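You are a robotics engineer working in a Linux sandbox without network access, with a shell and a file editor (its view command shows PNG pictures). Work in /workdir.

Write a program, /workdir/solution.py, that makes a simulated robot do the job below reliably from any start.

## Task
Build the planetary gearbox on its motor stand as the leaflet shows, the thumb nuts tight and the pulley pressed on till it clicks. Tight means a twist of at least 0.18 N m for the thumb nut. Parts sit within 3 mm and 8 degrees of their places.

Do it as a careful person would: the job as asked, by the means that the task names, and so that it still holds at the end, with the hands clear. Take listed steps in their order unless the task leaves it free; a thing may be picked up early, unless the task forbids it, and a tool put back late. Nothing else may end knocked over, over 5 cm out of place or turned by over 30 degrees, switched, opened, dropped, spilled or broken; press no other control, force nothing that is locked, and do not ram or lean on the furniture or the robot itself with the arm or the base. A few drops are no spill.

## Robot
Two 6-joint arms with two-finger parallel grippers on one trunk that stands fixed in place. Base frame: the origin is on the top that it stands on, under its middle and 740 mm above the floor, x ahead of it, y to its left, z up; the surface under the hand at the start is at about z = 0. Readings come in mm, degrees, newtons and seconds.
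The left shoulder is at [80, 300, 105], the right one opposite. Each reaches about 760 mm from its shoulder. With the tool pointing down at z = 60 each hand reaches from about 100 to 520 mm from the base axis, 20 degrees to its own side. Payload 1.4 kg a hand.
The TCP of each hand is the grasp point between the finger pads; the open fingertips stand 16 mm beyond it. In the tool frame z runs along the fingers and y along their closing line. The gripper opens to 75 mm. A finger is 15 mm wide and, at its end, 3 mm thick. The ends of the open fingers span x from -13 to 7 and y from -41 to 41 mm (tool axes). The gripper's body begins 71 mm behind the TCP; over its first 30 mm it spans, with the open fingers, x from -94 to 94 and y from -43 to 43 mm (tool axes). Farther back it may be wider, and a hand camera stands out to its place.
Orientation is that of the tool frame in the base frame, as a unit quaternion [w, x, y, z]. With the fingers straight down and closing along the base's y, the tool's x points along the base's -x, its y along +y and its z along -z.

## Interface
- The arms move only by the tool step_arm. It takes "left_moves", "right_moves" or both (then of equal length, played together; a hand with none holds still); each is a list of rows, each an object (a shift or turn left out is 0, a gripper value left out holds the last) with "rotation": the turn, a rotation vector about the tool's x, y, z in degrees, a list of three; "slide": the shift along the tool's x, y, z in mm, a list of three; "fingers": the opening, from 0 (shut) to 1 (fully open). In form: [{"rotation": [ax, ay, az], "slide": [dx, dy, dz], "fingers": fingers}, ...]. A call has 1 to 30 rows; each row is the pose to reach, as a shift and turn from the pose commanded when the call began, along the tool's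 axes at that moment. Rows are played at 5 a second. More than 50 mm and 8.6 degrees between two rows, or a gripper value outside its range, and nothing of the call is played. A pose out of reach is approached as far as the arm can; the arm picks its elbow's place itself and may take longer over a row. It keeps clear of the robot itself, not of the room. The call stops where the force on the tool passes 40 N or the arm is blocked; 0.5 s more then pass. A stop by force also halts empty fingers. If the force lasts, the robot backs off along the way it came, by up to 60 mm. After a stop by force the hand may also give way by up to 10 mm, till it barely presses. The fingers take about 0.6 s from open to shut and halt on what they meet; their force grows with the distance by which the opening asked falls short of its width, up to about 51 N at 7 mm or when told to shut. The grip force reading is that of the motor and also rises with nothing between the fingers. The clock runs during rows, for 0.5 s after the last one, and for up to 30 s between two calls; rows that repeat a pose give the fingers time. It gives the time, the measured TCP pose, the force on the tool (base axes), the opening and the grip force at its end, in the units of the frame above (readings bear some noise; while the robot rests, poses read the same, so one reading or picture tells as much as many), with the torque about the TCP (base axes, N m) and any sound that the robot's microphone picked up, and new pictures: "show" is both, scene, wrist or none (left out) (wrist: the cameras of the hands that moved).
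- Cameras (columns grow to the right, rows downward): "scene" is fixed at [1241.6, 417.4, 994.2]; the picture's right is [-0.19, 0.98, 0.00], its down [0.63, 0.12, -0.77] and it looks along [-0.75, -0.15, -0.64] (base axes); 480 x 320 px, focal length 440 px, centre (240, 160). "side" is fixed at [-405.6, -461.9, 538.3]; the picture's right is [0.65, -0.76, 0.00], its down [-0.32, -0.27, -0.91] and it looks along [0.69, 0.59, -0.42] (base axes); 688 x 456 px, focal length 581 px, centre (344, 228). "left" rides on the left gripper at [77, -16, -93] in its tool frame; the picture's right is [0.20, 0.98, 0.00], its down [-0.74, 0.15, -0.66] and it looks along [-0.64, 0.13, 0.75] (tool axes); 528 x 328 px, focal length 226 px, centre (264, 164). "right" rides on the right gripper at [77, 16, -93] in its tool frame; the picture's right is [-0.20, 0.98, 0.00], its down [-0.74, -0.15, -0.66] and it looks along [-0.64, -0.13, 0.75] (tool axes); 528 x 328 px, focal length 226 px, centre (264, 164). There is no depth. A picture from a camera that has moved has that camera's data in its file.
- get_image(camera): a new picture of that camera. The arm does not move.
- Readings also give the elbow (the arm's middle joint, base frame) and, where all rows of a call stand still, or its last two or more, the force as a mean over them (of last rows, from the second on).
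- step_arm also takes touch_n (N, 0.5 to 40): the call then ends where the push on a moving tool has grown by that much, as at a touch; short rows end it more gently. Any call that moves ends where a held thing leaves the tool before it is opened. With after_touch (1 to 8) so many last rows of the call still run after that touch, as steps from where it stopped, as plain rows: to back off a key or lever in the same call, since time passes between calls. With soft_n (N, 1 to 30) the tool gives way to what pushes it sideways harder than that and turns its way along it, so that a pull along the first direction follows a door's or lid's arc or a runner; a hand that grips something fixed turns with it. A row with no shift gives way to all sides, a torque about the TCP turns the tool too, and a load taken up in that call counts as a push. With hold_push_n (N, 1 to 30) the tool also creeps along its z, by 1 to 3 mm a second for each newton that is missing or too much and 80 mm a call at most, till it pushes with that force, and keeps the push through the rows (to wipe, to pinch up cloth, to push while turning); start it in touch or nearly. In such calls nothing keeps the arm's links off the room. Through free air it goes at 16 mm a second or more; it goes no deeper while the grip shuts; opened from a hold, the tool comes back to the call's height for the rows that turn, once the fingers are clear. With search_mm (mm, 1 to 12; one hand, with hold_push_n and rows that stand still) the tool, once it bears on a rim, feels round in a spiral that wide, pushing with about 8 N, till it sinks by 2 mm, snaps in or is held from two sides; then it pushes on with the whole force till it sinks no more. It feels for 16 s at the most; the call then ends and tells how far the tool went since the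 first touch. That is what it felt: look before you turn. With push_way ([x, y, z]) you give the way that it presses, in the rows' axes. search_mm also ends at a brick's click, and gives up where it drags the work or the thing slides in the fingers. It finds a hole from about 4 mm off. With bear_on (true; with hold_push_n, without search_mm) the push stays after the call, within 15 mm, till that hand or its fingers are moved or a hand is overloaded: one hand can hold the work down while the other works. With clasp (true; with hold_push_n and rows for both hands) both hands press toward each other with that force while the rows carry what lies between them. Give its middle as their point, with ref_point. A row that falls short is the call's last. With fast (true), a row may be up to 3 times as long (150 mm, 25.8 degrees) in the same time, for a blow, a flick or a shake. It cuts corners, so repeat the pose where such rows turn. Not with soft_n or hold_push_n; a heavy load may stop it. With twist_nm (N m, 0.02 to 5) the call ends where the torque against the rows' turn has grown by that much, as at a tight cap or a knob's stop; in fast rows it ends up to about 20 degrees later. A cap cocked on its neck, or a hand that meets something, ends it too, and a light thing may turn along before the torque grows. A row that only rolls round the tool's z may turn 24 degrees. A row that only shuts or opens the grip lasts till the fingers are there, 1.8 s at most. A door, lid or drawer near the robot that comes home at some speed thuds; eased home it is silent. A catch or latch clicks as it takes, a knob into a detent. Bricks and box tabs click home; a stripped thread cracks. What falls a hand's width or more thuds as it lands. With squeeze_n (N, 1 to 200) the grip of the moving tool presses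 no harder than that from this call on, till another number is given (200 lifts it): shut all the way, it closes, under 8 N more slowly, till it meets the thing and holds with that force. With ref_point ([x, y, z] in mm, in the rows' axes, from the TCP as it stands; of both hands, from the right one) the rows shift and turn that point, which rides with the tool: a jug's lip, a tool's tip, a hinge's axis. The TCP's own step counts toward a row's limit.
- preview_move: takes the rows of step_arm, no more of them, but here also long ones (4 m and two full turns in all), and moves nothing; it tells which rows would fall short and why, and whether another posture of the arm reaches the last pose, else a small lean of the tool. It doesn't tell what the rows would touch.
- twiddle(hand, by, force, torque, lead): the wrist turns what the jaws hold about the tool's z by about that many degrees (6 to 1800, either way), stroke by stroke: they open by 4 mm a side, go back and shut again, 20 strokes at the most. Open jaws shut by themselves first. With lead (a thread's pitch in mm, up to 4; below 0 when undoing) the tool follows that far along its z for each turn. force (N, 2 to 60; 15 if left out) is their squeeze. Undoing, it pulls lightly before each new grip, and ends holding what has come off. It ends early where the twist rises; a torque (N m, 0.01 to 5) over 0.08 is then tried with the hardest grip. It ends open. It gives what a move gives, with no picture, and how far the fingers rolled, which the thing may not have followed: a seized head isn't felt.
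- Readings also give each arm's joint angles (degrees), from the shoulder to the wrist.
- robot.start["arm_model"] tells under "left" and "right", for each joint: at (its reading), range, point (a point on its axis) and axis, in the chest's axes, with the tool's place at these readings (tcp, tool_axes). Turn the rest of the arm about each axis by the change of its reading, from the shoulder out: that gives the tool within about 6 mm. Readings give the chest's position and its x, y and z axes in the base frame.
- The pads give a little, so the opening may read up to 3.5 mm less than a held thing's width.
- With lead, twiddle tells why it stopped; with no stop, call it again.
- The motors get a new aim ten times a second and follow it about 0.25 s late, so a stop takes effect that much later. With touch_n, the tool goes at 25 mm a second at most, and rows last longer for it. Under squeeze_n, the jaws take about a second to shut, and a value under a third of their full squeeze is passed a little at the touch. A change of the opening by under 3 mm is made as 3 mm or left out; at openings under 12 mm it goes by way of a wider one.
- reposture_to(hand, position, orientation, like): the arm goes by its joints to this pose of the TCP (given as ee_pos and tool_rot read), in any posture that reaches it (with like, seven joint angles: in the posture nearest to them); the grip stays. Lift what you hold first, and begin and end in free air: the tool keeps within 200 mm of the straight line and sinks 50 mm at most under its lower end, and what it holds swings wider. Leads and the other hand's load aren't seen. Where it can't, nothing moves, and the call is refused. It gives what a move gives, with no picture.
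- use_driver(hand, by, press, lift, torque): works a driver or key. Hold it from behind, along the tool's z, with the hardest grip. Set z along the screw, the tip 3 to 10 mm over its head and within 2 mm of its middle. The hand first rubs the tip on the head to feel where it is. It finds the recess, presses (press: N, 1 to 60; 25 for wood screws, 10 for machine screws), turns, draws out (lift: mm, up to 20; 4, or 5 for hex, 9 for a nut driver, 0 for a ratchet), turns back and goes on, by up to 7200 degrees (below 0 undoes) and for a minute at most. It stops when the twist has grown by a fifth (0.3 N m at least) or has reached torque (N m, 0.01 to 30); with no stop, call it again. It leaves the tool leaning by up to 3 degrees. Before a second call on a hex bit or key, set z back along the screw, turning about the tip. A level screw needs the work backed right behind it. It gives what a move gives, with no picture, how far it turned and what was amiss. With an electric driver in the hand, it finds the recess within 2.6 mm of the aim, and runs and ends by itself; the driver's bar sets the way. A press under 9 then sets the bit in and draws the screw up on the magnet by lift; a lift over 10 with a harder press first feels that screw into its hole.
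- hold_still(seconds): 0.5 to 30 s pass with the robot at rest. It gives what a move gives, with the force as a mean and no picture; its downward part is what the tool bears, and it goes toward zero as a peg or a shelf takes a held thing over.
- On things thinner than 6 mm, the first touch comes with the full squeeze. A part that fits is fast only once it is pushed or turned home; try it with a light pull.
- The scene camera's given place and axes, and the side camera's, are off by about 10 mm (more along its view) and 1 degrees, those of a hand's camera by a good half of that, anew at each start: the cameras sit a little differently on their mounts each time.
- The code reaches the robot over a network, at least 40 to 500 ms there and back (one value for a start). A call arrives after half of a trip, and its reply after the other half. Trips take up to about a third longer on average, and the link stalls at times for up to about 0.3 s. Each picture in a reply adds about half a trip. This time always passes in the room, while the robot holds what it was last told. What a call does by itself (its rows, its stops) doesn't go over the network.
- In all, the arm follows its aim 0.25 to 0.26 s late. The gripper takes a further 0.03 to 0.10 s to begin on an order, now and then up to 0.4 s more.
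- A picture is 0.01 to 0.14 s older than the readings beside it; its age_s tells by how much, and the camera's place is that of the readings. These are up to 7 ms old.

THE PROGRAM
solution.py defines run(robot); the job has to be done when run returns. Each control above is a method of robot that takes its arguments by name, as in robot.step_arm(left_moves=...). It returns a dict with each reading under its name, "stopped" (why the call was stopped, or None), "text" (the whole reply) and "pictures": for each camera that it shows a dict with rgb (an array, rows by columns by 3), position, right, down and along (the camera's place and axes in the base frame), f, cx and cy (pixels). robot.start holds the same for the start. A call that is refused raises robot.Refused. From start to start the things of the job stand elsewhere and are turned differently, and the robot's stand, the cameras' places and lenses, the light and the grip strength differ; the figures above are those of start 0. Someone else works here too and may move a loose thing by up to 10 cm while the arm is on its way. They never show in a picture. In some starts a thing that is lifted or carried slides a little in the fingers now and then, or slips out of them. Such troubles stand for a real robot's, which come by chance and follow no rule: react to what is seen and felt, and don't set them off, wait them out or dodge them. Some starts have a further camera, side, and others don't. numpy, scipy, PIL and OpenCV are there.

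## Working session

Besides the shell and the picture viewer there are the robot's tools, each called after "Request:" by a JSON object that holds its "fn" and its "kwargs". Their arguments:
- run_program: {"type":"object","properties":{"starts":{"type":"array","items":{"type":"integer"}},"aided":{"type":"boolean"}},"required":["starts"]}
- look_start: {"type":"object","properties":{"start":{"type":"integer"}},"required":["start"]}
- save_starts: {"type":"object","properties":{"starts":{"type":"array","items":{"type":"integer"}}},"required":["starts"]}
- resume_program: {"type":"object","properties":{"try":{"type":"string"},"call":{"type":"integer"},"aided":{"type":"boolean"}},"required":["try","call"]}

Start 0 reads:
time_s: 0.0
left_ee_pos: [398.5, 293.9, 127.2]
left_tool_rot: [-0.002, -0.001, 1.0, -0.006]
left_ft_force: [-0.5, -0.2, -0.2]
left_moment: [0.01, -0.02, 0.01]
left_width: 75.0
left_grip_force: 0.0
left_joint angles: [0.6, 25.1, 0.0, 73.4, 81.7, 89.3, 0.6]
left_elbow: [191.9, 299.0, 344.0]
right_ee_pos: [398.9, -295.1, 120.4]
right_tool_rot: [-0.01, -0.004, 1.0, 0.006]
right_ft_force: [-0.5, -0.2, -0.9]
right_moment: [0.0, -0.01, -0.01]
right_width: 75.0
right_grip_force: 0.1
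right_joint angles: [0.5, 26.0, 0.0, 73.8, 81.3, 89.3, 0.0]
right_elbow: [196.0, -299.0, 342.0]
chest position: [0.0, 0.1, 105.0]
chest axes: [[1.0, 0.0, 0.0], [0.0, 1.0, 0.0], [0.0, 0.0, 1.0]]
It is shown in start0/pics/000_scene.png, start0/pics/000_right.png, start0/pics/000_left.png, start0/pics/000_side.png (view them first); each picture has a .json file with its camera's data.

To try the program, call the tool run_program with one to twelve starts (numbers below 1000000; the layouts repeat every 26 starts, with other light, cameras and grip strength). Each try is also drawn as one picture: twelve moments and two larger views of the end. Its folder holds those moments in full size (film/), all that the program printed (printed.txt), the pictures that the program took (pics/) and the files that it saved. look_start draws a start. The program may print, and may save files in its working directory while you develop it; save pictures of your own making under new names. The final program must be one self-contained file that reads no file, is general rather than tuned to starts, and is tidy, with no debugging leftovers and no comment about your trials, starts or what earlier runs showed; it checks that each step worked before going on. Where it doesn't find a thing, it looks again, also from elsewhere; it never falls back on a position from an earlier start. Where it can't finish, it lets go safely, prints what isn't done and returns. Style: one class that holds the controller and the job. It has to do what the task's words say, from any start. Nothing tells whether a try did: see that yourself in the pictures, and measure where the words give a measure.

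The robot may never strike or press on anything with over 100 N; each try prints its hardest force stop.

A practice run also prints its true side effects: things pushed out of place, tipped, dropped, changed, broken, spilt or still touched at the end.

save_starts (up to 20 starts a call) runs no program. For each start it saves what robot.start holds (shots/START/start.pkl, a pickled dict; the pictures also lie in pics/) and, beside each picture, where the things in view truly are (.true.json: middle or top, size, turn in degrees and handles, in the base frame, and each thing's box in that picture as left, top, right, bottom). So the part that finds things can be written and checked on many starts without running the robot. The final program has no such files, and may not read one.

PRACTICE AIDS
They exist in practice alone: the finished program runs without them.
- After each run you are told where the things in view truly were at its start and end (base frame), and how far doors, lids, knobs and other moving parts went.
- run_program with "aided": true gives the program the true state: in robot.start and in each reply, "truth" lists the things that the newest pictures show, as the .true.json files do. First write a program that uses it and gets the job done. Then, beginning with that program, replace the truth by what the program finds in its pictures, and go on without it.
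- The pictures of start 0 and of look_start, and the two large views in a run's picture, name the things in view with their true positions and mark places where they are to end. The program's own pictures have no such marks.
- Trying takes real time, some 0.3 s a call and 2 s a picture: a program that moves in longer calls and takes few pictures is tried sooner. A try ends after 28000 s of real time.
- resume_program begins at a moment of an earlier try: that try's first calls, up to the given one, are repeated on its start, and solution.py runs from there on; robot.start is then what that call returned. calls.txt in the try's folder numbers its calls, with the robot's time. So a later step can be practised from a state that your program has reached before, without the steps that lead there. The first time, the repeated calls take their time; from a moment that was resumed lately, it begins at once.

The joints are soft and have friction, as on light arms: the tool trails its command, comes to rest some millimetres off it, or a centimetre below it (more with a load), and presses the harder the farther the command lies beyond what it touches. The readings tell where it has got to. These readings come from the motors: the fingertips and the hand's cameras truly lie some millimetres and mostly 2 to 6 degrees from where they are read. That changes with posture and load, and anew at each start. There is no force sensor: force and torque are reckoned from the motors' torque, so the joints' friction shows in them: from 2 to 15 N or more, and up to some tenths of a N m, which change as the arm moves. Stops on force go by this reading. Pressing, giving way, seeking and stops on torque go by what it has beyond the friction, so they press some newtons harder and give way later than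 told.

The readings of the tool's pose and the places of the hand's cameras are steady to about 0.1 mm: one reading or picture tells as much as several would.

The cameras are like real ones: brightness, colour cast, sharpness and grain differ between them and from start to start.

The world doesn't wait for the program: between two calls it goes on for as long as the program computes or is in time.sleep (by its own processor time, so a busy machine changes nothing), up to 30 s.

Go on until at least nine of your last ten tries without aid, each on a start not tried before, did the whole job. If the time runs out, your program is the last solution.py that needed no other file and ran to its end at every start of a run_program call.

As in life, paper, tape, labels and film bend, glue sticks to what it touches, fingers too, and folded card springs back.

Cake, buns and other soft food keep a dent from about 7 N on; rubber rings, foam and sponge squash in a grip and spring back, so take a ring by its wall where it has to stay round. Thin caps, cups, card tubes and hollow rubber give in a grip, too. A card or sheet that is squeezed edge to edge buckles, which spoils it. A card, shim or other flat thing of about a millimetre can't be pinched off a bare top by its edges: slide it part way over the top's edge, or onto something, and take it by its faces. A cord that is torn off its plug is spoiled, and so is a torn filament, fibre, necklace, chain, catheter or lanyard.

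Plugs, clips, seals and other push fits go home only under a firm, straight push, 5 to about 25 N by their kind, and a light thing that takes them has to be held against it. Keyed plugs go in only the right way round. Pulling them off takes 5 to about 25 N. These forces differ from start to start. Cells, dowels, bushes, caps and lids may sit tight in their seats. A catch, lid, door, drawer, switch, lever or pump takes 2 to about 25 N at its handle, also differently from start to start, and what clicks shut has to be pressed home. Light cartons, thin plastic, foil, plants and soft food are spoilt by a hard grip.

```bash
cd /workdir; ls -laR . | head -50; cat start0/pics/*.json; nproc; free -g; python3 -c "import cv2, scipy, numpy; print(cv2.__version__, scipy.__version__, numpy.__version__)"; pip list 2>/dev/null
```

```text
.:
total 16
drwxr-xr-x  4 agent agent 4096 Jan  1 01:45 .
drwxr-xr-x 22 root  root  4096 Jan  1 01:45 ..
drwxr-xr-x  2 agent agent 4096 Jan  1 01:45 pics
drwxr-xr-x  3 agent agent 4096 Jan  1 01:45 start0

./pics:
total 8
drwxr-xr-x 2 agent agent 4096 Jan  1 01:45 .
drwxr-xr-x 4 agent agent 4096 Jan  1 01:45 ..

./start0:
total 12
drwxr-xr-x 3 agent agent 4096 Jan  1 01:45 .
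drwxr-xr-x 4 agent agent 4096 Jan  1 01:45 ..
drwxr-xr-x 2 agent agent 4096 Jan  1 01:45 pics

./start0/pics:
total 1232
drwxr-xr-x 2 agent agent   4096 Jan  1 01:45 .
drwxr-xr-x 3 agent agent   4096 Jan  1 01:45 ..
-rw-r--r-- 1 agent agent    194 Jan  1  1970 000_left.json
-rw-r--r-- 1 agent agent 248682 Jan  1  1970 000_left.png
-rw-r--r-- 1 agent agent    195 Jan  1  1970 000_right.json
-rw-r--r-- 1 agent agent 254186 Jan  1  1970 000_right.png
-rw-r--r-- 1 agent agent    195 Jan  1  1970 000_scene.json
-rw-r--r-- 1 agent agent 259706 Jan  1  1970 000_scene.png
-rw-r--r-- 1 agent agent    193 Jan  1  1970 000_side.json
-rw-r--r-- 1 agent agent 464995 Jan  1  1970 000_side.png
{"position": [320.8, 278.1, 220.5], "right": [-0.2033, 0.979, -0.011], "down": [0.7414, 0.1612, 0.6514], "along": [0.6395, 0.1242, -0.7587], "f": 226.4, "cx": 264.0, "cy": 164.0, "age_s": 0.051}{"position": [323.1, -280.1, 215.9], "right": [0.1959, 0.9806, 0.0081], "down": [0.7525, -0.1557, 0.64], "along": [0.6289, -0.1192, -0.7683], "f": 226.4, "cx": 264.0, "cy": 164.0, "age_s": 0.029}{"position": [1241.6, 417.4, 994.2], "right": [-0.1899, 0.9818, 0.0], "down": [0.6308, 0.122, -0.7663], "along": [-0.7523, -0.1455, -0.6425], "f": 439.6, "cx": 240.0, "cy": 160.0, "age_s": 0.063}{"position": [-405.6, -461.9, 538.3], "right": [0.6511, -0.759, 0.0], "down": [-0.318, -0.2728, -0.908], "along": [0.6892, 0.5912, -0.419], "f": 581.4, "cx": 344.0, "cy": 228.0, "age_s": 0.123}2
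               total        used        free      shared  buff/cache   available
Mem:               3           0           3           0           0           3
Swap:              0           0           0
4.12.0 1.16.1 2.3.5
```

View /workdir/start0/pics/000_scene.png

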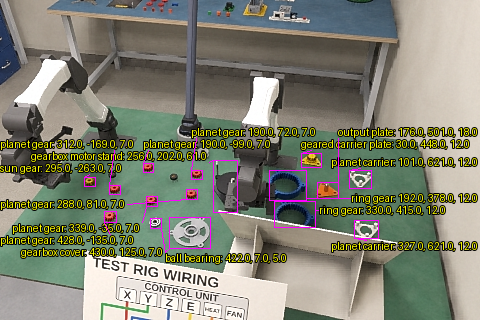

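View /workdir/start0/pics/000_side.png

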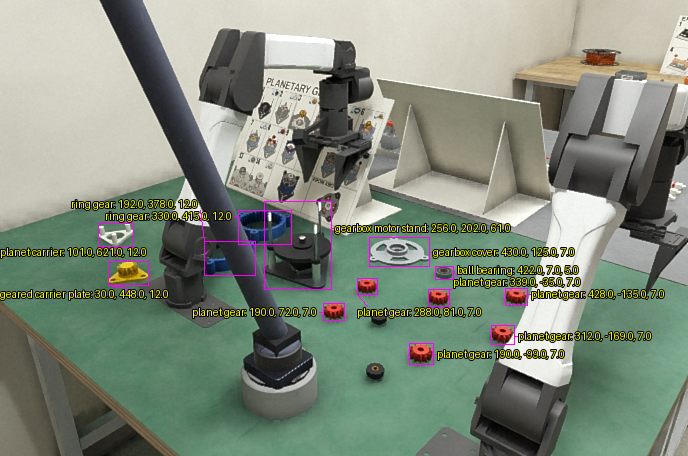

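View /workdir/start0/pics/000_left.png

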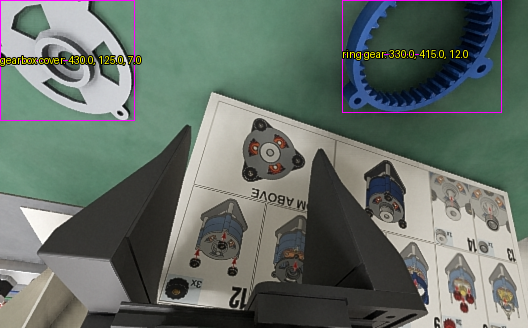

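View /workdir/start0/pics/000_right.png

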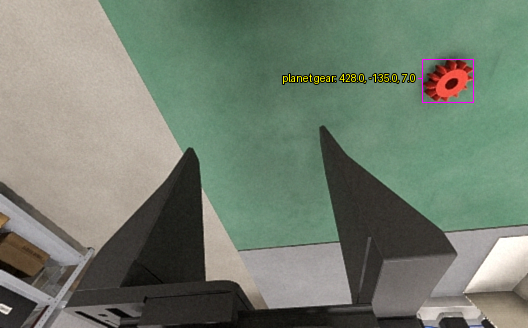

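Request:
{"fn": "save_starts", "kwargs": {"starts": [0,1,2,3,4,5,6,7,8,9,10,11,12,13,14,15,16,17,18,19]}}

```text
shots/0: start.pkl, pics/000_scene.true.json, pics/000_right.true.json, pics/000_left.true.json, pics/000_side.true.json
shots/1: start.pkl, pics/000_scene.true.json, pics/000_right.true.json, pics/000_left.true.json, pics/000_side.true.json
shots/2: start.pkl, pics/000_scene.true.json, pics/000_right.true.json, pics/000_left.true.json, pics/000_side.true.json
shots/3: start.pkl, pics/000_scene.true.json, pics/000_right.true.json, pics/000_left.true.json, pics/000_side.true.json
shots/4: start.pkl, pics/000_scene.true.json, pics/000_right.true.json, pics/000_left.true.json, pics/000_side.true.json
shots/5: start.pkl, pics/000_scene.true.json, pics/000_right.true.json, pics/000_left.true.json, pics/000_side.true.json
shots/6: start.pkl, pics/000_scene.true.json, pics/000_right.true.json, pics/000_left.true.json, pics/000_side.true.json
shots/7: start.pkl, pics/000_scene.true.json, pics/000_right.true.json, pics/000_left.true.json, pics/000_side.true.json
shots/8: start.pkl, pics/000_scene.true.json, pics/000_right.true.json, pics/000_left.true.json, pics/000_side.true.json
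shots/9: start.pkl, pics/000_scene.true.json, pics/000_right.true.json, pics/000_left.true.json, pics/000_side.true.json
shots/10: start.pkl, pics/000_scene.true.json, pics/000_right.true.json, pics/000_left.true.json, pics/000_side.true.json
shots/11: start.pkl, pics/000_scene.true.json, pics/000_right.true.json, pics/000_left.true.json, pics/000_side.true.json
shots/12: start.pkl, pics/000_scene.true.json, pics/000_right.true.json, pics/000_left.true.json, pics/000_side.true.json
shots/13: start.pkl, pics/000_scene.true.json, pics/000_right.true.json, pics/000_left.true.json, pics/000_side.true.json
shots/14: start.pkl, pics/000_scene.true.json, pics/000_right.true.json, pics/000_left.true.json, pics/000_side.true.json
shots/15: start.pkl, pics/000_scene.true.json, pics/000_right.true.json, pics/000_left.true.json, pics/000_side.true.json
shots/16: start.pkl, pics/000_scene.true.json, pics/000_right.true.json, pics/000_left.true.json, pics/000_side.true.json
shots/17: start.pkl, pics/000_scene.true.json, pics/000_right.true.json, pics/000_left.true.json, pics/000_side.true.json
shots/18: start.pkl, pics/000_scene.true.json, pics/000_right.true.json, pics/000_left.true.json, pics/000_side.true.json
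shots/19: start.pkl, pics/000_scene.true.json, pics/000_right.true.json, pics/000_left.true.json, pics/000_side.true.json
```

Request:
{"fn": "look_start", "kwargs": {"start": 1}}

```text
time_s: 0.0
left_ee_pos: [395.8, 294.4, 115.4]
left_tool_rot: [-0.009, -0.001, 1.0, -0.006]
left_ft_force: [-0.1, 0.0, 0.3]
left_moment: [0.03, 0.03, 0.04]
left_width: 75.0
left_grip_force: 0.1
left_joint angles: [0.5, 25.1, 0.0, 76.2, 79.7, 89.3, 0.6]
left_elbow: [192.1, 299.0, 344.1]
right_ee_pos: [399.0, -295.1, 121.1]
right_tool_rot: [-0.009, -0.009, 1.0, 0.007]
right_ft_force: [-0.6, 0.5, 0.0]
right_moment: [0.01, -0.01, 0.03]
right_width: 75.0
right_grip_force: 0.1
right_joint angles: [0.5, 26.0, 0.0, 73.7, 81.3, 89.3, -0.5]
right_elbow: [196.0, -299.0, 342.1]
chest position: [0.0, -0.0, 105.0]
chest axes: [[1.0, 0.0, 0.0], [0.0, 1.0, 0.0], [0.0, 0.0, 1.0]]
pictures: runs/002_start1/pics/000_scene.png, runs/002_start1/pics/000_right.png, runs/002_start1/pics/000_left.png, runs/002_start1/pics/000_side.png
```

```bash
cd /workdir; ls shots/0 shots/0/pics; for c in scene side left right; do cat shots/0/pics/000_$c.true.json; echo; done; python3 -c "
import pickle
d=pickle.load(open('shots/0/start.pkl','rb'))
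for k,v in d.items():
    if k=='pictures':
        print(k,{c:{kk:(vv if kk!='rgb' else vv.shape) for kk,vv in p.items()} for c,p in v.items()})
    else: print(k,repr(v))
"
```

```text
shots/0:
pics
start.pkl

shots/0/pics:
000_left.json
000_left.png
000_left.true.json
000_right.json
000_right.png
000_right.true.json
000_scene.json
000_scene.png
000_scene.true.json
000_side.json
000_side.png
000_side.true.json
{"time_s": 0.0, "things": [{"name": "gearbox motor stand", "centre": [256.0, 202.0, 61.0], "size": [127.0, 132.0, 122.0], "yaw": 69.0, "tilt": 0, "foot_top_z": [0.0, 122.0], "box": [213, 160, 237, 212]}, {"name": "planet carrier", "centre": [101.0, 621.0, 12.0], "size": [63.0, 70.0, 23.0], "yaw": 119.0, "tilt": 0, "foot_top_z": [0.0, 23.0], "box": [349, 170, 371, 188]}, {"name": "sun gear", "centre": [295.0, -263.0, 7.0], "size": [35.0, 35.0, 14.0], "yaw": 133.0, "tilt": 0, "foot_top_z": [0.0, 14.0], "box": [84, 177, 95, 186]}, {"name": "planet gear", "centre": [190.0, -99.0, 7.0], "size": [34.0, 34.0, 14.0], "yaw": -130.0, "tilt": 0, "foot_top_z": [0.0, 14.0], "box": [143, 163, 153, 172]}, {"name": "planet gear", "centre": [288.0, 81.0, 7.0], "size": [34.0, 34.0, 14.0], "yaw": -3.0, "tilt": 0, "foot_top_z": [0.0, 14.0], "box": [186, 189, 197, 199]}, {"name": "planet gear", "centre": [339.0, -35.0, 7.0], "size": [34.0, 34.0, 14.0], "yaw": -12.0, "tilt": 0, "foot_top_z": [0.0, 14.0], "box": [146, 196, 157, 206]}, {"name": "ring gear", "centre": [330.0, 415.0, 12.0], "size": [119.0, 116.0, 24.0], "yaw": -86.0, "tilt": 0, "foot_top_z": [0.0, 25.0], "box": [274, 201, 315, 227]}, {"name": "geared carrier plate", "centre": [30.0, 448.0, 12.0], "size": [63.0, 70.0, 24.0], "yaw": 177.0, "tilt": 0, "foot_top_z": [0.0, 24.0], "box": [301, 153, 321, 167]}, {"name": "planet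 carrier", "centre": [327.0, 621.0, 12.0], "size": [63.0, 70.0, 23.0], "yaw": -120.0, "tilt": 0, "foot_top_z": [0.0, 23.0], "box": [354, 220, 378, 238]}, {"name": "planet gear", "centre": [312.0, -169.0, 7.0], "size": [34.0, 34.0, 14.0], "yaw": 52.0, "tilt": 0, "foot_top_z": [0.0, 14.0], "box": [109, 185, 120, 194]}, {"name": "planet gear", "centre": [190.0, 72.0, 7.0], "size": [34.0, 34.0, 14.0], "yaw": -56.0, "tilt": 0, "foot_top_z": [0.0, 14.0], "box": [191, 170, 202, 179]}, {"name": "planet gear", "centre": [428.0, -135.0, 7.0], "size": [34.0, 34.0, 14.0], "yaw": 46.0, "tilt": 0, "foot_top_z": [0.0, 14.0], "box": [104, 211, 116, 222]}, {"name": "ring gear", "centre": [192.0, 378.0, 12.0], "size": [119.0, 116.0, 24.0], "yaw": -88.0, "tilt": 0, "foot_top_z": [0.0, 25.0], "box": [269, 170, 306, 200]}, {"name": "output plate", "centre": [176.0, 501.0, 18.0], "size": [63.0, 70.0, 36.0], "yaw": -160.0, "tilt": 0, "foot_top_z": [0.0, 36.0], "box": [317, 182, 338, 198]}, {"name": "gearbox cover", "centre": [430.0, 125.0, 7.0], "size": [119.0, 116.0, 13.0], "yaw": -17.0, "tilt": 0, "foot_top_z": [0.0, 13.0], "box": [169, 217, 210, 248]}, {"name": "ball bearing", "centre": [422.0, 7.0, 5.0], "size": [32.0, 32.0, 9.0], "yaw": -82.0, "tilt": 0, "foot_top_z": [0.0, 9.0], "box": [150, 218, 161, 228]}]}
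{"time_s": 0.0, "things": [{"name": "gearbox motor stand", "centre": [256.0, 202.0, 61.0], "size": [127.0, 132.0, 122.0], "yaw": 69.0, "tilt": 0, "foot_top_z": [0.0, 122.0], "box": [264, 201, 331, 289]}, {"name": "planet carrier", "centre": [101.0, 621.0, 12.0], "size": [63.0, 70.0, 23.0], "yaw": 119.0, "tilt": 0, "foot_top_z": [0.0, 23.0], "box": [98, 223, 133, 246]}, {"name": "sun gear", "centre": [295.0, -263.0, 7.0], "size": [35.0, 35.0, 14.0], "yaw": 133.0, "tilt": 0, "foot_top_z": [0.0, 14.0]}, {"name": "planet gear", "centre": [190.0, -99.0, 7.0], "size": [34.0, 34.0, 14.0], "yaw": -130.0, "tilt": 0, "foot_top_z": [0.0, 14.0], "box": [409, 343, 433, 364]}, {"name": "planet gear", "centre": [288.0, 81.0, 7.0], "size": [34.0, 34.0, 14.0], "yaw": -3.0, "tilt": 0, "foot_top_z": [0.0, 14.0], "box": [357, 278, 377, 294]}, {"name": "planet gear", "centre": [339.0, -35.0, 7.0], "size": [34.0, 34.0, 14.0], "yaw": -12.0, "tilt": 0, "foot_top_z": [0.0, 14.0], "box": [428, 289, 449, 306]}, {"name": "ring gear", "centre": [330.0, 415.0, 12.0], "size": [119.0, 116.0, 24.0], "yaw": -86.0, "tilt": 0, "foot_top_z": [0.0, 25.0], "box": [238, 210, 291, 244]}, {"name": "geared carrier plate", "centre": [30.0, 448.0, 12.0], "size": [63.0, 70.0, 24.0], "yaw": 177.0, "tilt": 0, "foot_top_z": [0.0, 24.0], "box": [108, 261, 148, 285]}, {"name": "planet carrier", "centre": [327.0, 621.0, 12.0], "size": [63.0, 70.0, 23.0], "yaw": -120.0, "tilt": 0, "foot_top_z": [0.0, 23.0]}, {"name": "planet gear", "centre": [312.0, -169.0, 7.0], "size": [34.0, 34.0, 14.0], "yaw": 52.0, "tilt": 0, "foot_top_z": [0.0, 14.0], "box": [491, 325, 514, 344]}, {"name": "planet gear", "centre": [190.0, 72.0, 7.0], "size": [34.0, 34.0, 14.0], "yaw": -56.0, "tilt": 0, "foot_top_z": [0.0, 14.0], "box": [323, 303, 344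, 320]}, {"name": "planet gear", "centre": [428.0, -135.0, 7.0], "size": [34.0, 34.0, 14.0], "yaw": 46.0, "tilt": 0, "foot_top_z": [0.0, 14.0], "box": [505, 288, 527, 305]}, {"name": "ring gear", "centre": [192.0, 378.0, 12.0], "size": [119.0, 116.0, 24.0], "yaw": -88.0, "tilt": 0, "foot_top_z": [0.0, 25.0], "box": [204, 241, 255, 275]}, {"name": "output plate", "centre": [176.0, 501.0, 18.0], "size": [63.0, 70.0, 36.0], "yaw": -160.0, "tilt": 0, "foot_top_z": [0.0, 36.0]}, {"name": "gearbox cover", "centre": [430.0, 125.0, 7.0], "size": [119.0, 116.0, 13.0], "yaw": -17.0, "tilt": 0, "foot_top_z": [0.0, 13.0], "box": [369, 237, 429, 266]}, {"name": "ball bearing", "centre": [422.0, 7.0, 5.0], "size": [32.0, 32.0, 9.0], "yaw": -82.0, "tilt": 0, "foot_top_z": [0.0, 9.0], "box": [435, 266, 453, 279]}]}
{"time_s": 0.0, "things": [{"name": "gearbox motor stand", "centre": [256.0, 202.0, 61.0], "size": [127.0, 132.0, 122.0], "yaw": 69.0, "tilt": 0, "foot_top_z": [0.0, 122.0]}, {"name": "planet carrier", "centre": [101.0, 621.0, 12.0], "size": [63.0, 70.0, 23.0], "yaw": 119.0, "tilt": 0, "foot_top_z": [0.0, 23.0]}, {"name": "sun gear", "centre": [295.0, -263.0, 7.0], "size": [35.0, 35.0, 14.0], "yaw": 133.0, "tilt": 0, "foot_top_z": [0.0, 14.0]}, {"name": "planet gear", "centre": [190.0, -99.0, 7.0], "size": [34.0, 34.0, 14.0], "yaw": -130.0, "tilt": 0, "foot_top_z": [0.0, 14.0]}, {"name": "planet gear", "centre": [288.0, 81.0, 7.0], "size": [34.0, 34.0, 14.0], "yaw": -3.0, "tilt": 0, "foot_top_z": [0.0, 14.0]}, {"name": "planet gear", "centre": [339.0, -35.0, 7.0], "size": [34.0, 34.0, 14.0], "yaw": -12.0, "tilt": 0, "foot_top_z": [0.0, 14.0]}, {"name": "ring gear", "centre": [330.0, 415.0, 12.0], "size": [119.0, 116.0, 24.0], "yaw": -86.0, "tilt": 0, "foot_top_z": [0.0, 25.0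], "box": [342, 0, 501, 112]}, {"name": "geared carrier plate", "centre": [30.0, 448.0, 12.0], "size": [63.0, 70.0, 24.0], "yaw": 177.0, "tilt": 0, "foot_top_z": [0.0, 24.0]}, {"name": "planet carrier", "centre": [327.0, 621.0, 12.0], "size": [63.0, 70.0, 23.0], "yaw": -120.0, "tilt": 0, "foot_top_z": [0.0, 23.0]}, {"name": "planet gear", "centre": [312.0, -169.0, 7.0], "size": [34.0, 34.0, 14.0], "yaw": 52.0, "tilt": 0, "foot_top_z": [0.0, 14.0]}, {"name": "planet gear", "centre": [190.0, 72.0, 7.0], "size": [34.0, 34.0, 14.0], "yaw": -56.0, "tilt": 0, "foot_top_z": [0.0, 14.0]}, {"name": "planet gear", "centre": [428.0, -135.0, 7.0], "size": [34.0, 34.0, 14.0], "yaw": 46.0, "tilt": 0, "foot_top_z": [0.0, 14.0]}, {"name": "ring gear", "centre": [192.0, 378.0, 12.0], "size": [119.0, 116.0, 24.0], "yaw": -88.0, "tilt": 0, "foot_top_z": [0.0, 25.0]}, {"name": "output plate", "centre": [176.0, 501.0, 18.0], "size": [63.0, 70.0, 36.0], "yaw": -160.0, "tilt": 0, "foot_top_z": [0.0, 36.0]}, {"name": "gearbox cover", "centre": [430.0, 125.0, 7.0], "size": [119.0, 116.0, 13.0], "yaw": -17.0, "tilt": 0, "foot_top_z": [0.0, 13.0], "box": [0, 0, 134, 120]}, {"name": "ball bearing", "centre": [422.0, 7.0, 5.0], "size": [32.0, 32.0, 9.0], "yaw": -82.0, "tilt": 0, "foot_top_z": [0.0, 9.0]}]}
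{"time_s": 0.0, "things": [{"name": "gearbox motor stand", "centre": [256.0, 202.0, 61.0], "size": [127.0, 132.0, 122.0], "yaw": 69.0, "tilt": 0, "foot_top_z": [0.0, 122.0]}, {"name": "planet carrier", "centre": [101.0, 621.0, 12.0], "size": [63.0, 70.0, 23.0], "yaw": 119.0, "tilt": 0, "foot_top_z": [0.0, 23.0]}, {"name": "sun gear", "centre": [295.0, -263.0, 7.0], "size": [35.0, 35.0, 14.0], "yaw": 133.0, "tilt": 0, "foot_top_z": [0.0, 14.0]}, {"name": "planet gear", "centre": [190.0, -99.0, 7.0], "size": [34.0, 34.0, 14.0], "yaw": -130.0, "tilt": 0, "foot_top_z": [0.0, 14.0]}, {"name": "planet gear", "centre": [288.0, 81.0, 7.0], "size": [34.0, 34.0, 14.0], "yaw": -3.0, "tilt": 0, "foot_top_z": [0.0, 14.0]}, {"name": "planet gear", "centre": [339.0, -35.0, 7.0], "size": [34.0, 34.0, 14.0], "yaw": -12.0, "tilt": 0, "foot_top_z": [0.0, 14.0]}, {"name": "ring gear", "centre": [330.0, 415.0, 12.0], "size": [119.0, 116.0, 24.0], "yaw": -86.0, "tilt": 0, "foot_top_z": [0.0, 25.0]}, {"name": "geared carrier plate", "centre": [30.0, 448.0, 12.0], "size": [63.0, 70.0, 24.0], "yaw": 177.0, "tilt": 0, "foot_top_z": [0.0, 24.0]}, {"name": "planet carrier", "centre": [327.0, 621.0, 12.0], "size": [63.0, 70.0, 23.0], "yaw": -120.0, "tilt": 0, "foot_top_z": [0.0, 23.0]}, {"name": "planet gear", "centre": [312.0, -169.0, 7.0], "size": [34.0, 34.0, 14.0], "yaw": 52.0, "tilt": 0, "foot_top_z": [0.0, 14.0]}, {"name": "planet gear", "centre": [190.0, 72.0, 7.0], "size": [34.0, 34.0, 14.0], "yaw": -56.0, "tilt": 0, "foot_top_z": [0.0, 14.0]}, {"name": "planet gear", "centre": [428.0, -135.0, 7.0], "size": [34.0, 34.0, 14.0], "yaw": 46.0, "tilt": 0, "foot_top_z": [0.0, 14.0], "box": [422, 59, 473, 102]}, {"name": "ring gear", "centre": [192.0, 378.0, 12.0], "size": [119.0, 116.0, 24.0], "yaw":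 -88.0, "tilt": 0, "foot_top_z": [0.0, 25.0]}, {"name": "output plate", "centre": [176.0, 501.0, 18.0], "size": [63.0, 70.0, 36.0], "yaw": -160.0, "tilt": 0, "foot_top_z": [0.0, 36.0]}, {"name": "gearbox cover", "centre": [430.0, 125.0, 7.0], "size": [119.0, 116.0, 13.0], "yaw": -17.0, "tilt": 0, "foot_top_z": [0.0, 13.0]}, {"name": "ball bearing", "centre": [422.0, 7.0, 5.0], "size": [32.0, 32.0, 9.0], "yaw": -82.0, "tilt": 0, "foot_top_z": [0.0, 9.0]}]}
stopped None
text 'time_s: 0.0\nleft_ee_pos: [398.5, 293.9, 127.2]\nleft_tool_rot: [-0.002, -0.001, 1.0, -0.006]\nleft_ft_force: [-0.5, -0.2, -0.2]\nleft_moment: [0.01, -0.02, 0.01]\nleft_width: 75.0\nleft_grip_force: 0.0\nleft_joint angles: [0.6, 25.1, 0.0, 73.4, 81.7, 89.3, 0.6]\nleft_elbow: [191.9, 299.0, 344.0]\nright_ee_pos: [398.9, -295.1, 120.4]\nright_tool_rot: [-0.01, -0.004, 1.0, 0.006]\nright_ft_force: [-0.5, -0.2, -0.9]\nright_moment: [0.0, -0.01, -0.01]\nright_width: 75.0\nright_grip_force: 0.1\nright_joint angles: [0.5, 26.0, 0.0, 73.8, 81.3, 89.3, 0.0]\nright_elbow: [196.0, -299.0, 342.0]\nchest position: [0.0, 0.1, 105.0]\nchest axes: [[1.0, 0.0, 0.0], [0.0, 1.0, 0.0], [0.0, 0.0, 1.0]]'
time_s 0.0
left_ee_pos [398.5, 293.9, 127.2]
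left_tool_rot [-0.002, -0.001, 1.0, -0.006]
left_ft_force [-0.5, -0.2, -0.2]
left_moment [0.01, -0.02, 0.01]
left_width 75.0
left_grip_force 0.0
left_joint angles [0.6, 25.1, 0.0, 73.4, 81.7, 89.3, 0.6]
left_elbow [191.9, 299.0, 344.0]
right_ee_pos [398.9, -295.1, 120.4]
right_tool_rot [-0.01, -0.004, 1.0, 0.006]
right_ft_force [-0.5, -0.2, -0.9]
right_moment [0.0, -0.01, -0.01]
right_width 75.0
right_grip_force 0.1
right_joint angles [0.5, 26.0, 0.0, 73.8, 81.3, 89.3, 0.0]
right_elbow [196.0, -299.0, 342.0]
chest position [0.0, 0.1, 105.0]
chest axes [[1.0, 0.0, 0.0], [0.0, 1.0, 0.0], [0.0, 0.0, 1.0]]
pictures {'scene': {'position': array([1241.6,  417.4,  994.2]), 'right': array([-0.1899,  0.9818,  0.    ]), 'down': array([ 0.6308,  0.122 , -0.7663]), 'along': array([-0.7523, -0.1455, -0.6425]), 'f': 439.6, 'cx': 240.0, 'cy': 160.0, 'age_s': 0.063, 'rgb': (320, 480, 3)}, 'right': {'position': array([ 323.1, -280.1,  215.9]), 'right': array([0.1959, 0.9806, 0.0081]), 'down': array([ 0.7525, -0.1557,  0.64  ]), 'along': array([ 0.6289, -0.1192, -0.7683]), 'f': 226.4, 'cx': 264.0, 'cy': 164.0, 'age_s': 0.029, 'rgb': (328, 528, 3)}, 'left': {'position': array([320.8, 278.1, 220.5]), 'right': array([-0.2033,  0.979 , -0.011 ]), 'down': array([0.7414, 0.1612, 0.6514]), 'along': array([ 0.6395,  0.1242, -0.7587]), 'f': 226.4, 'cx': 264.0, 'cy': 164.0, 'age_s': 0.051, 'rgb': (328, 528, 3)}, 'side': {'position': array([-405.6, -461.9,  538.3]), 'right': array([ 0.6511, -0.759 ,  0.    ]), 'down': array([-0.318 , -0.2728, -0.908 ]), 'along': array([ 0.6892,  0.5912, -0.419 ]), 'f': 581.4, 'cx': 344.0, 'cy': 228.0, 'age_s': 0.123, 'rgb': (456, 688, 3)}}
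arm_model {'left': {'at': [0.57, 25.12, 0.0, 73.37, 81.73, 89.26, 0.65], 'range': [[-148.0, 173.0], [-88.0, 118.0], [0.0, 0.0], [2.0, 175.0], [-88.0, 88.0], [2.0, 178.0], [-118.0, 118.0]], 'point': [[60.0, 300.0, -40.9], [80.0, 299.8, 0.0], [80.0, 299.8, 0.0], [192.1, 298.7, 239.1], [443.2, 296.2, 262.2], [482.4, 295.8, 188.1], [442.8, 295.7, 152.9]], 'axis': [[0.0, 0.0, -1.0], [0.01, 1.0, 0.0], [0.0, 0.0, 0.0], [0.01, 1.0, 0.0], [0.01, 1.0, 0.0], [0.9999, -0.01, -0.0039], [0.004, 0.0129, 0.9999]], 'slides': [False, False, False, False, False, False, False], 'tcp': [398.3, 294.0, 22.1], 'tool_axes': [[-1.0, -0.0013, 0.0041], [-0.0014, 0.9999, -0.0129], [-0.004, -0.0129, -0.9999]]}, 'right': {'at': [0.5, 26.01, 0.0, 73.81, 81.29, 89.34, 0.04], 'range': [[-148.0, 173.0], [-88.0, 118.0], [0.0, 0.0], [2.0, 175.0], [-88.0, 88.0], [2.0, 178.0], [-118.0, 118.0]], 'point': [[60.0, -300.0, -40.9], [80.0, -299.8, 0.0], [80.0, -299.8, 0.0], [195.8, -298.8, 237.3], [447.4, -296.6, 254.7], [485.5, -296.3, 179.9], [445.3, -296.2, 145.4]], 'axis': [[0.0, 0.0, 1.0], [-0.0088, 1.0, 0.0], [0.0, 0.0, 0.0], [-0.0088, 1.0, 0.0], [-0.0088, 1.0, 0.0], [-0.9998, -0.0088, 0.0192], [-0.0193, 0.0114, -0.9997]], 'slides': [False, False, False, False, False, False, False], 'tcp': [398.8, -295.1, 15.3], 'tool_axes': [[-0.9998, -0.008, 0.0192], [-0.0078, 0.9999, 0.0116], [-0.0193, 0.0114, -0.9997]]}}
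```

View /workdir/runs/002_start1/pics/000_scene.png

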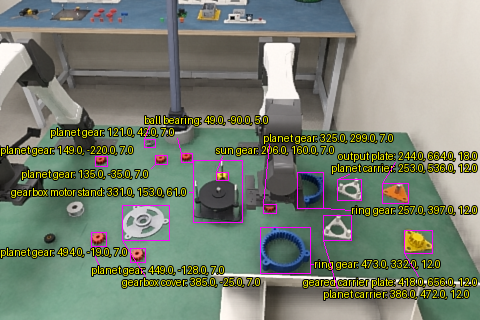

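View /workdir/runs/002_start1/pics/000_side.png

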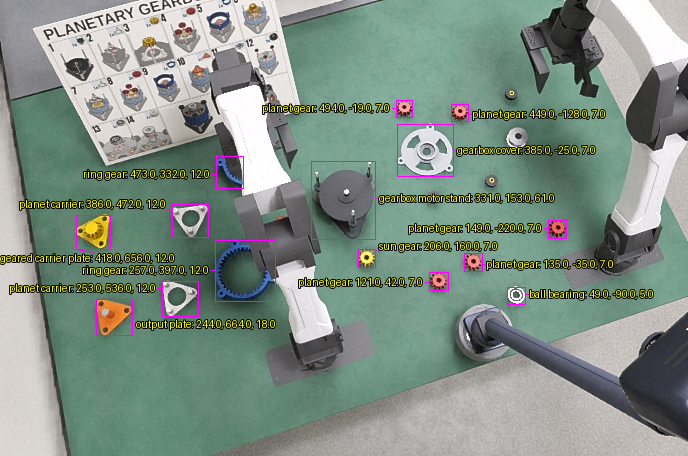

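```bash
cd /workdir; mkdir -p view; python3 -c "
import cv2, numpy as np, os, json
ims=[cv2.imread(f'shots/{i}/pics/000_scene.png') for i in range(20)]
print([im.shape for im in ims])
for i in range(20):
    p=f'shots/{i}/pics/000_side.png'
    print(i, cv2.imread(p).shape if os.path.exists(p) else None, cv2.imread(f'shots/{i}/pics/000_left.png').shape, open(f'shots/{i}/pics/000_scene.json').read())
for k in range(2):
    rows=[np.hstack([cv2.resize(im,(480,320)) for im in ims[k*9+j*3:k*9+j*3+3]]) for j in range(3)]
    cv2.imwrite(f'view/scenes{k}.png',np.vstack(rows))
"
```

```text
[(320, 480, 3), (320, 480, 3), (320, 480, 3), (320, 480, 3), (320, 480, 3), (320, 480, 3), (320, 480, 3), (320, 480, 3), (320, 480, 3), (320, 480, 3), (320, 480, 3), (320, 480, 3), (320, 480, 3), (320, 480, 3), (320, 480, 3), (320, 480, 3), (320, 480, 3), (320, 480, 3), (320, 480, 3), (320, 480, 3)]
0 (456, 688, 3) (328, 528, 3) {"position": [1241.6, 417.4, 994.2], "right": [-0.1899, 0.9818, 0.0], "down": [0.6308, 0.122, -0.7663], "along": [-0.7523, -0.1455, -0.6425], "f": 439.6, "cx": 240.0, "cy": 160.0, "age_s": 0.063}
1 (456, 688, 3) (328, 528, 3) {"position": [1047.9, 246.0, 765.3], "right": [-0.0306, 0.9995, 0.0], "down": [0.6271, 0.0192, -0.7787], "along": [-0.7783, -0.0238, -0.6274], "f": 380.7, "cx": 240.0, "cy": 160.0, "age_s": 0.116}
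2 (456, 688, 3) (328, 528, 3) {"position": [1049.0, 217.5, 775.3], "right": [-0.1376, 0.9905, 0.0], "down": [0.6628, 0.0921, -0.7431], "along": [-0.7361, -0.1023, -0.6691], "f": 399.6, "cx": 240.0, "cy": 160.0, "age_s": 0.047}
3 (456, 688, 3) (328, 528, 3) {"position": [-442.2, -384.6, 731.3], "right": [0.3065, -0.9519, 0.0], "down": [-0.6155, -0.1982, -0.7628], "along": [0.7261, 0.2338, -0.6466], "f": 367.7, "cx": 240.0, "cy": 160.0, "age_s": 0.079}
4 (456, 688, 3) (328, 528, 3) {"position": [1049.6, 268.3, 833.6], "right": [-0.0597, 0.9982, 0.0], "down": [0.6757, 0.0404, -0.7361], "along": [-0.7348, -0.0439, -0.6769], "f": 388.0, "cx": 240.0, "cy": 160.0, "age_s": 0.087}
5 (456, 688, 3) (328, 528, 3) {"position": [878.7, 451.3, 919.5], "right": [-0.473, 0.8811, 0.0], "down": [0.7151, 0.3839, -0.5842], "along": [-0.5147, -0.2763, -0.8116], "f": 375.8, "cx": 240.0, "cy": 160.0, "age_s": 0.107}
6 (456, 688, 3) (328, 528, 3) {"position": [-660.4, 102.9, 711.1], "right": [0.0993, -0.9951, 0.0], "down": [-0.5846, -0.0583, -0.8092], "along": [0.8052, 0.0803, -0.5875], "f": 385.8, "cx": 240.0, "cy": 160.0, "age_s": 0.122}
7 (456, 688, 3) (328, 528, 3) {"position": [754.0, 500.7, 969.7], "right": [-0.6036, 0.7973, 0.0], "down": [0.6995, 0.5295, -0.48], "along": [-0.3827, -0.2897, -0.8773], "f": 362.7, "cx": 240.0, "cy": 160.0, "age_s": 0.025}
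8 (456, 688, 3) (328, 528, 3) {"position": [707.4, 238.5, 978.5], "right": [-0.6313, 0.7755, 0.0], "down": [0.7004, 0.5702, -0.4294], "along": [-0.333, -0.2711, -0.9031], "f": 323.0, "cx": 240.0, "cy": 160.0, "age_s": 0.034}
9 (456, 688, 3) (328, 528, 3) {"position": [959.5, 389.0, 914.9], "right": [-0.2509, 0.968, 0.0], "down": [0.7687, 0.1992, -0.6078], "along": [-0.5884, -0.1525, -0.7941], "f": 395.0, "cx": 240.0, "cy": 160.0, "age_s": 0.088}
10 (456, 688, 3) (328, 528, 3) {"position": [1058.4, -89.6, 754.3], "right": [0.283, 0.9591, 0.0], "down": [0.6242, -0.1842, -0.7592], "along": [-0.7282, 0.2148, -0.6508], "f": 361.2, "cx": 240.0, "cy": 160.0, "age_s": 0.117}
11 (456, 688, 3) (328, 528, 3) {"position": [-317.1, -633.2, 771.2], "right": [0.727, -0.6866, 0.0], "down": [-0.452, -0.4786, -0.7528], "along": [0.5169, 0.5473, -0.6583], "f": 376.7, "cx": 240.0, "cy": 160.0, "age_s": 0.057}
12 (456, 688, 3) (328, 528, 3) {"position": [988.3, -302.6, 685.7], "right": [0.5856, 0.8106, 0.0], "down": [0.5141, -0.3715, -0.7731], "along": [-0.6267, 0.4527, -0.6343], "f": 340.2, "cx": 240.0, "cy": 160.0, "age_s": 0.093}
13 (456, 688, 3) (328, 528, 3) {"position": [988.0, 45.3, 863.1], "right": [0.1704, 0.9854, 0.0], "down": [0.7586, -0.1312, -0.6382], "along": [-0.6288, 0.1087, -0.7699], "f": 344.4, "cx": 240.0, "cy": 160.0, "age_s": 0.037}
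14 (456, 688, 3) (328, 528, 3) {"position": [-262.3, 702.4, 852.4], "right": [-0.7097, -0.7046, 0.0], "down": [-0.5103, 0.514, -0.6894], "along": [0.4857, -0.4893, -0.7244], "f": 345.9, "cx": 240.0, "cy": 160.0, "age_s": 0.076}
15 (456, 688, 3) (328, 528, 3) {"position": [1090.7, 304.6, 1254.3], "right": [-0.098, 0.9952, 0.0], "down": [0.8007, 0.0789, -0.5938], "along": [-0.5909, -0.0582, -0.8046], "f": 439.6, "cx": 240.0, "cy": 160.0, "age_s": 0.037}
16 (456, 688, 3) (328, 528, 3) {"position": [1062.9, -33.1, 756.2], "right": [0.1806, 0.9836, 0.0], "down": [0.6567, -0.1206, -0.7445], "along": [-0.7322, 0.1344, -0.6677], "f": 371.8, "cx": 240.0, "cy": 160.0, "age_s": 0.035}
17 (456, 688, 3) (328, 528, 3) {"position": [-206.0, 664.5, 967.2], "right": [-0.578, -0.816, 0.0], "down": [-0.699, 0.4951, -0.5159], "along": [0.421, -0.2982, -0.8566], "f": 356.7, "cx": 240.0, "cy": 160.0, "age_s": 0.121}
18 (456, 688, 3) (328, 528, 3) {"position": [1004.9, 259.5, 841.0], "right": [-0.2044, 0.9789, 0.0], "down": [0.7033, 0.1468, -0.6956], "along": [-0.6809, -0.1422, -0.7184], "f": 395.1, "cx": 240.0, "cy": 160.0, "age_s": 0.04}
19 (456, 688, 3) (328, 528, 3) {"position": [925.8, 258.7, 957.9], "right": [-0.0146, 0.9999, 0.0], "down": [0.788, 0.0115, -0.6156], "along": [-0.6156, -0.009, -0.788], "f": 364.6, "cx": 240.0, "cy": 160.0, "age_s": 0.128}
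```

View /workdir/view/scenes0.png

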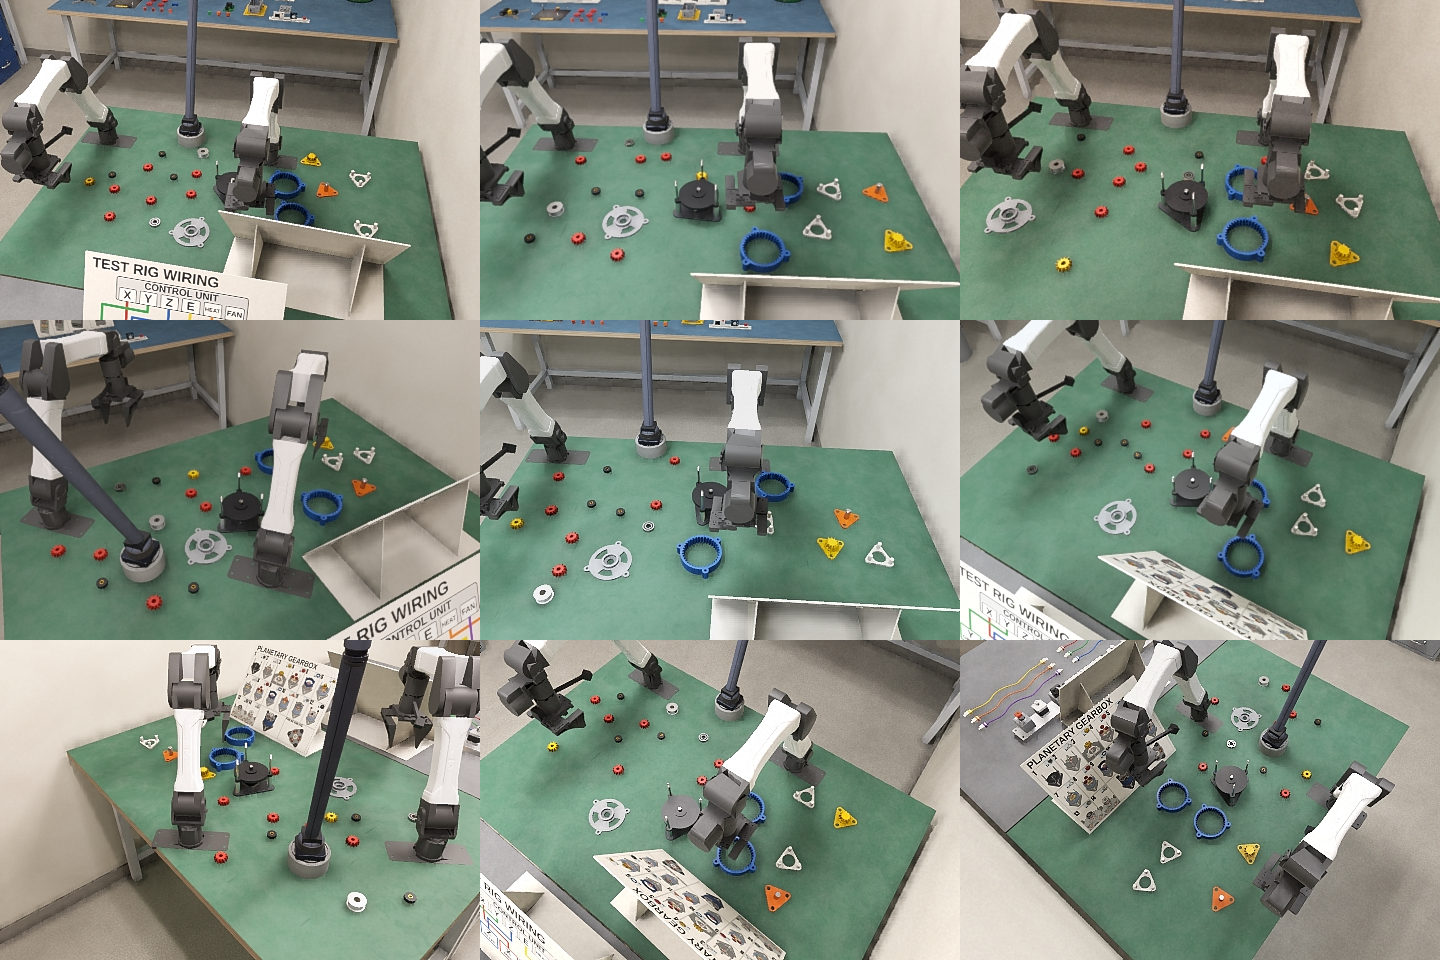

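View /workdir/view/scenes1.png

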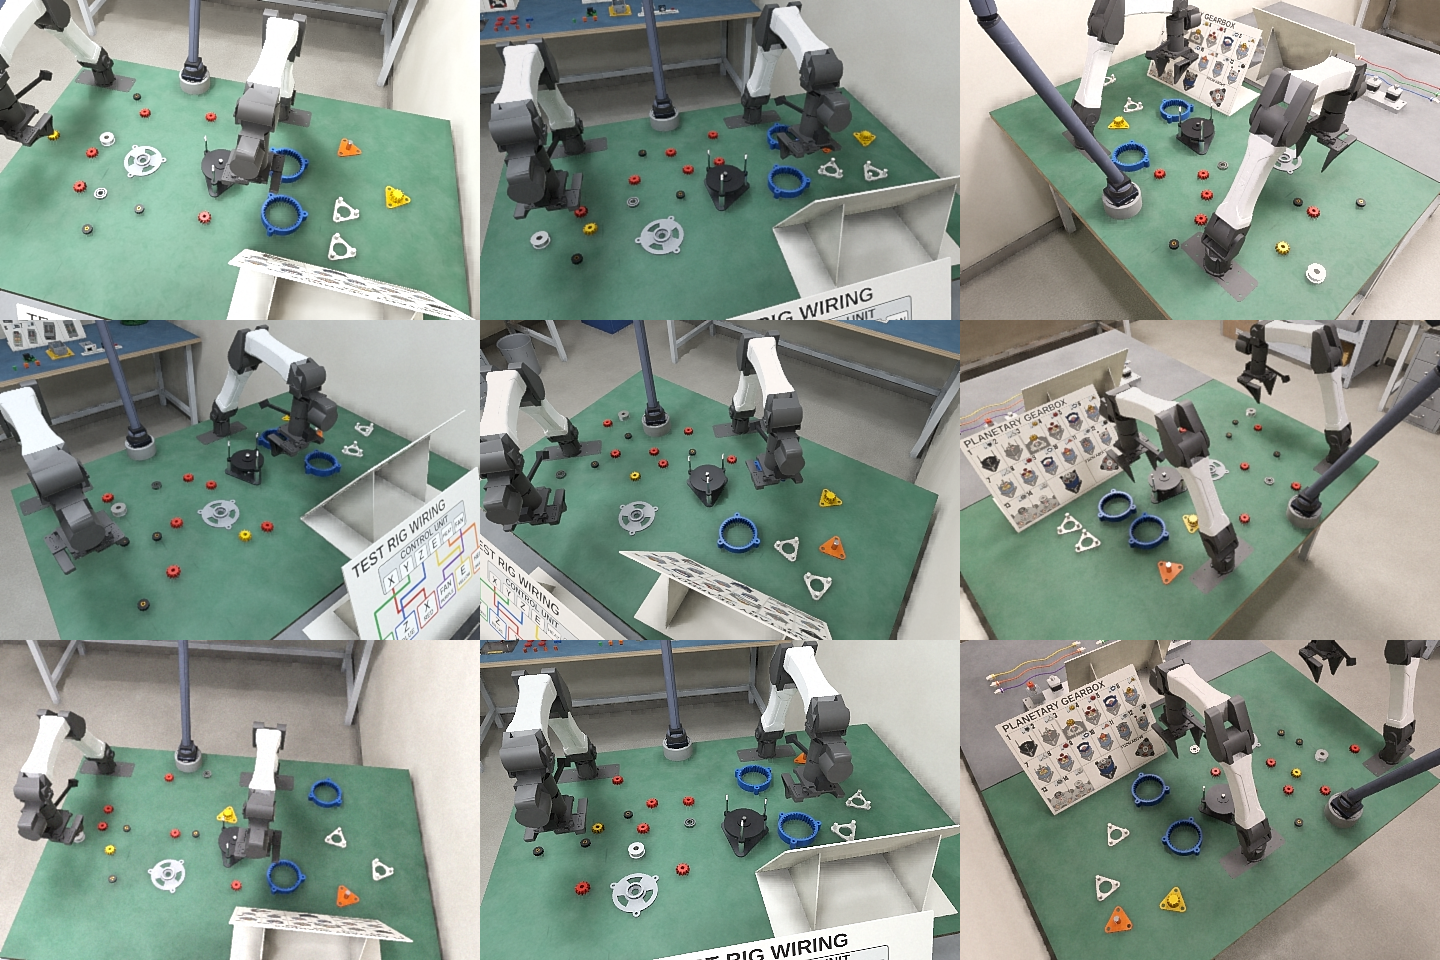

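Request:
{"fn": "save_starts", "kwargs": {"starts": [20,21,22,23,24,25]}}

```text
shots/20: start.pkl, pics/000_scene.true.json, pics/000_right.true.json, pics/000_left.true.json, pics/000_side.true.json
shots/21: start.pkl, pics/000_scene.true.json, pics/000_right.true.json, pics/000_left.true.json, pics/000_side.true.json
shots/22: start.pkl, pics/000_scene.true.json, pics/000_right.true.json, pics/000_left.true.json, pics/000_side.true.json
shots/23: start.pkl, pics/000_scene.true.json, pics/000_right.true.json, pics/000_left.true.json, pics/000_side.true.json
shots/24: start.pkl, pics/000_scene.true.json, pics/000_right.true.json, pics/000_left.true.json, pics/000_side.true.json
shots/25: start.pkl, pics/000_scene.true.json, pics/000_right.true.json, pics/000_left.true.json, pics/000_side.true.json
```

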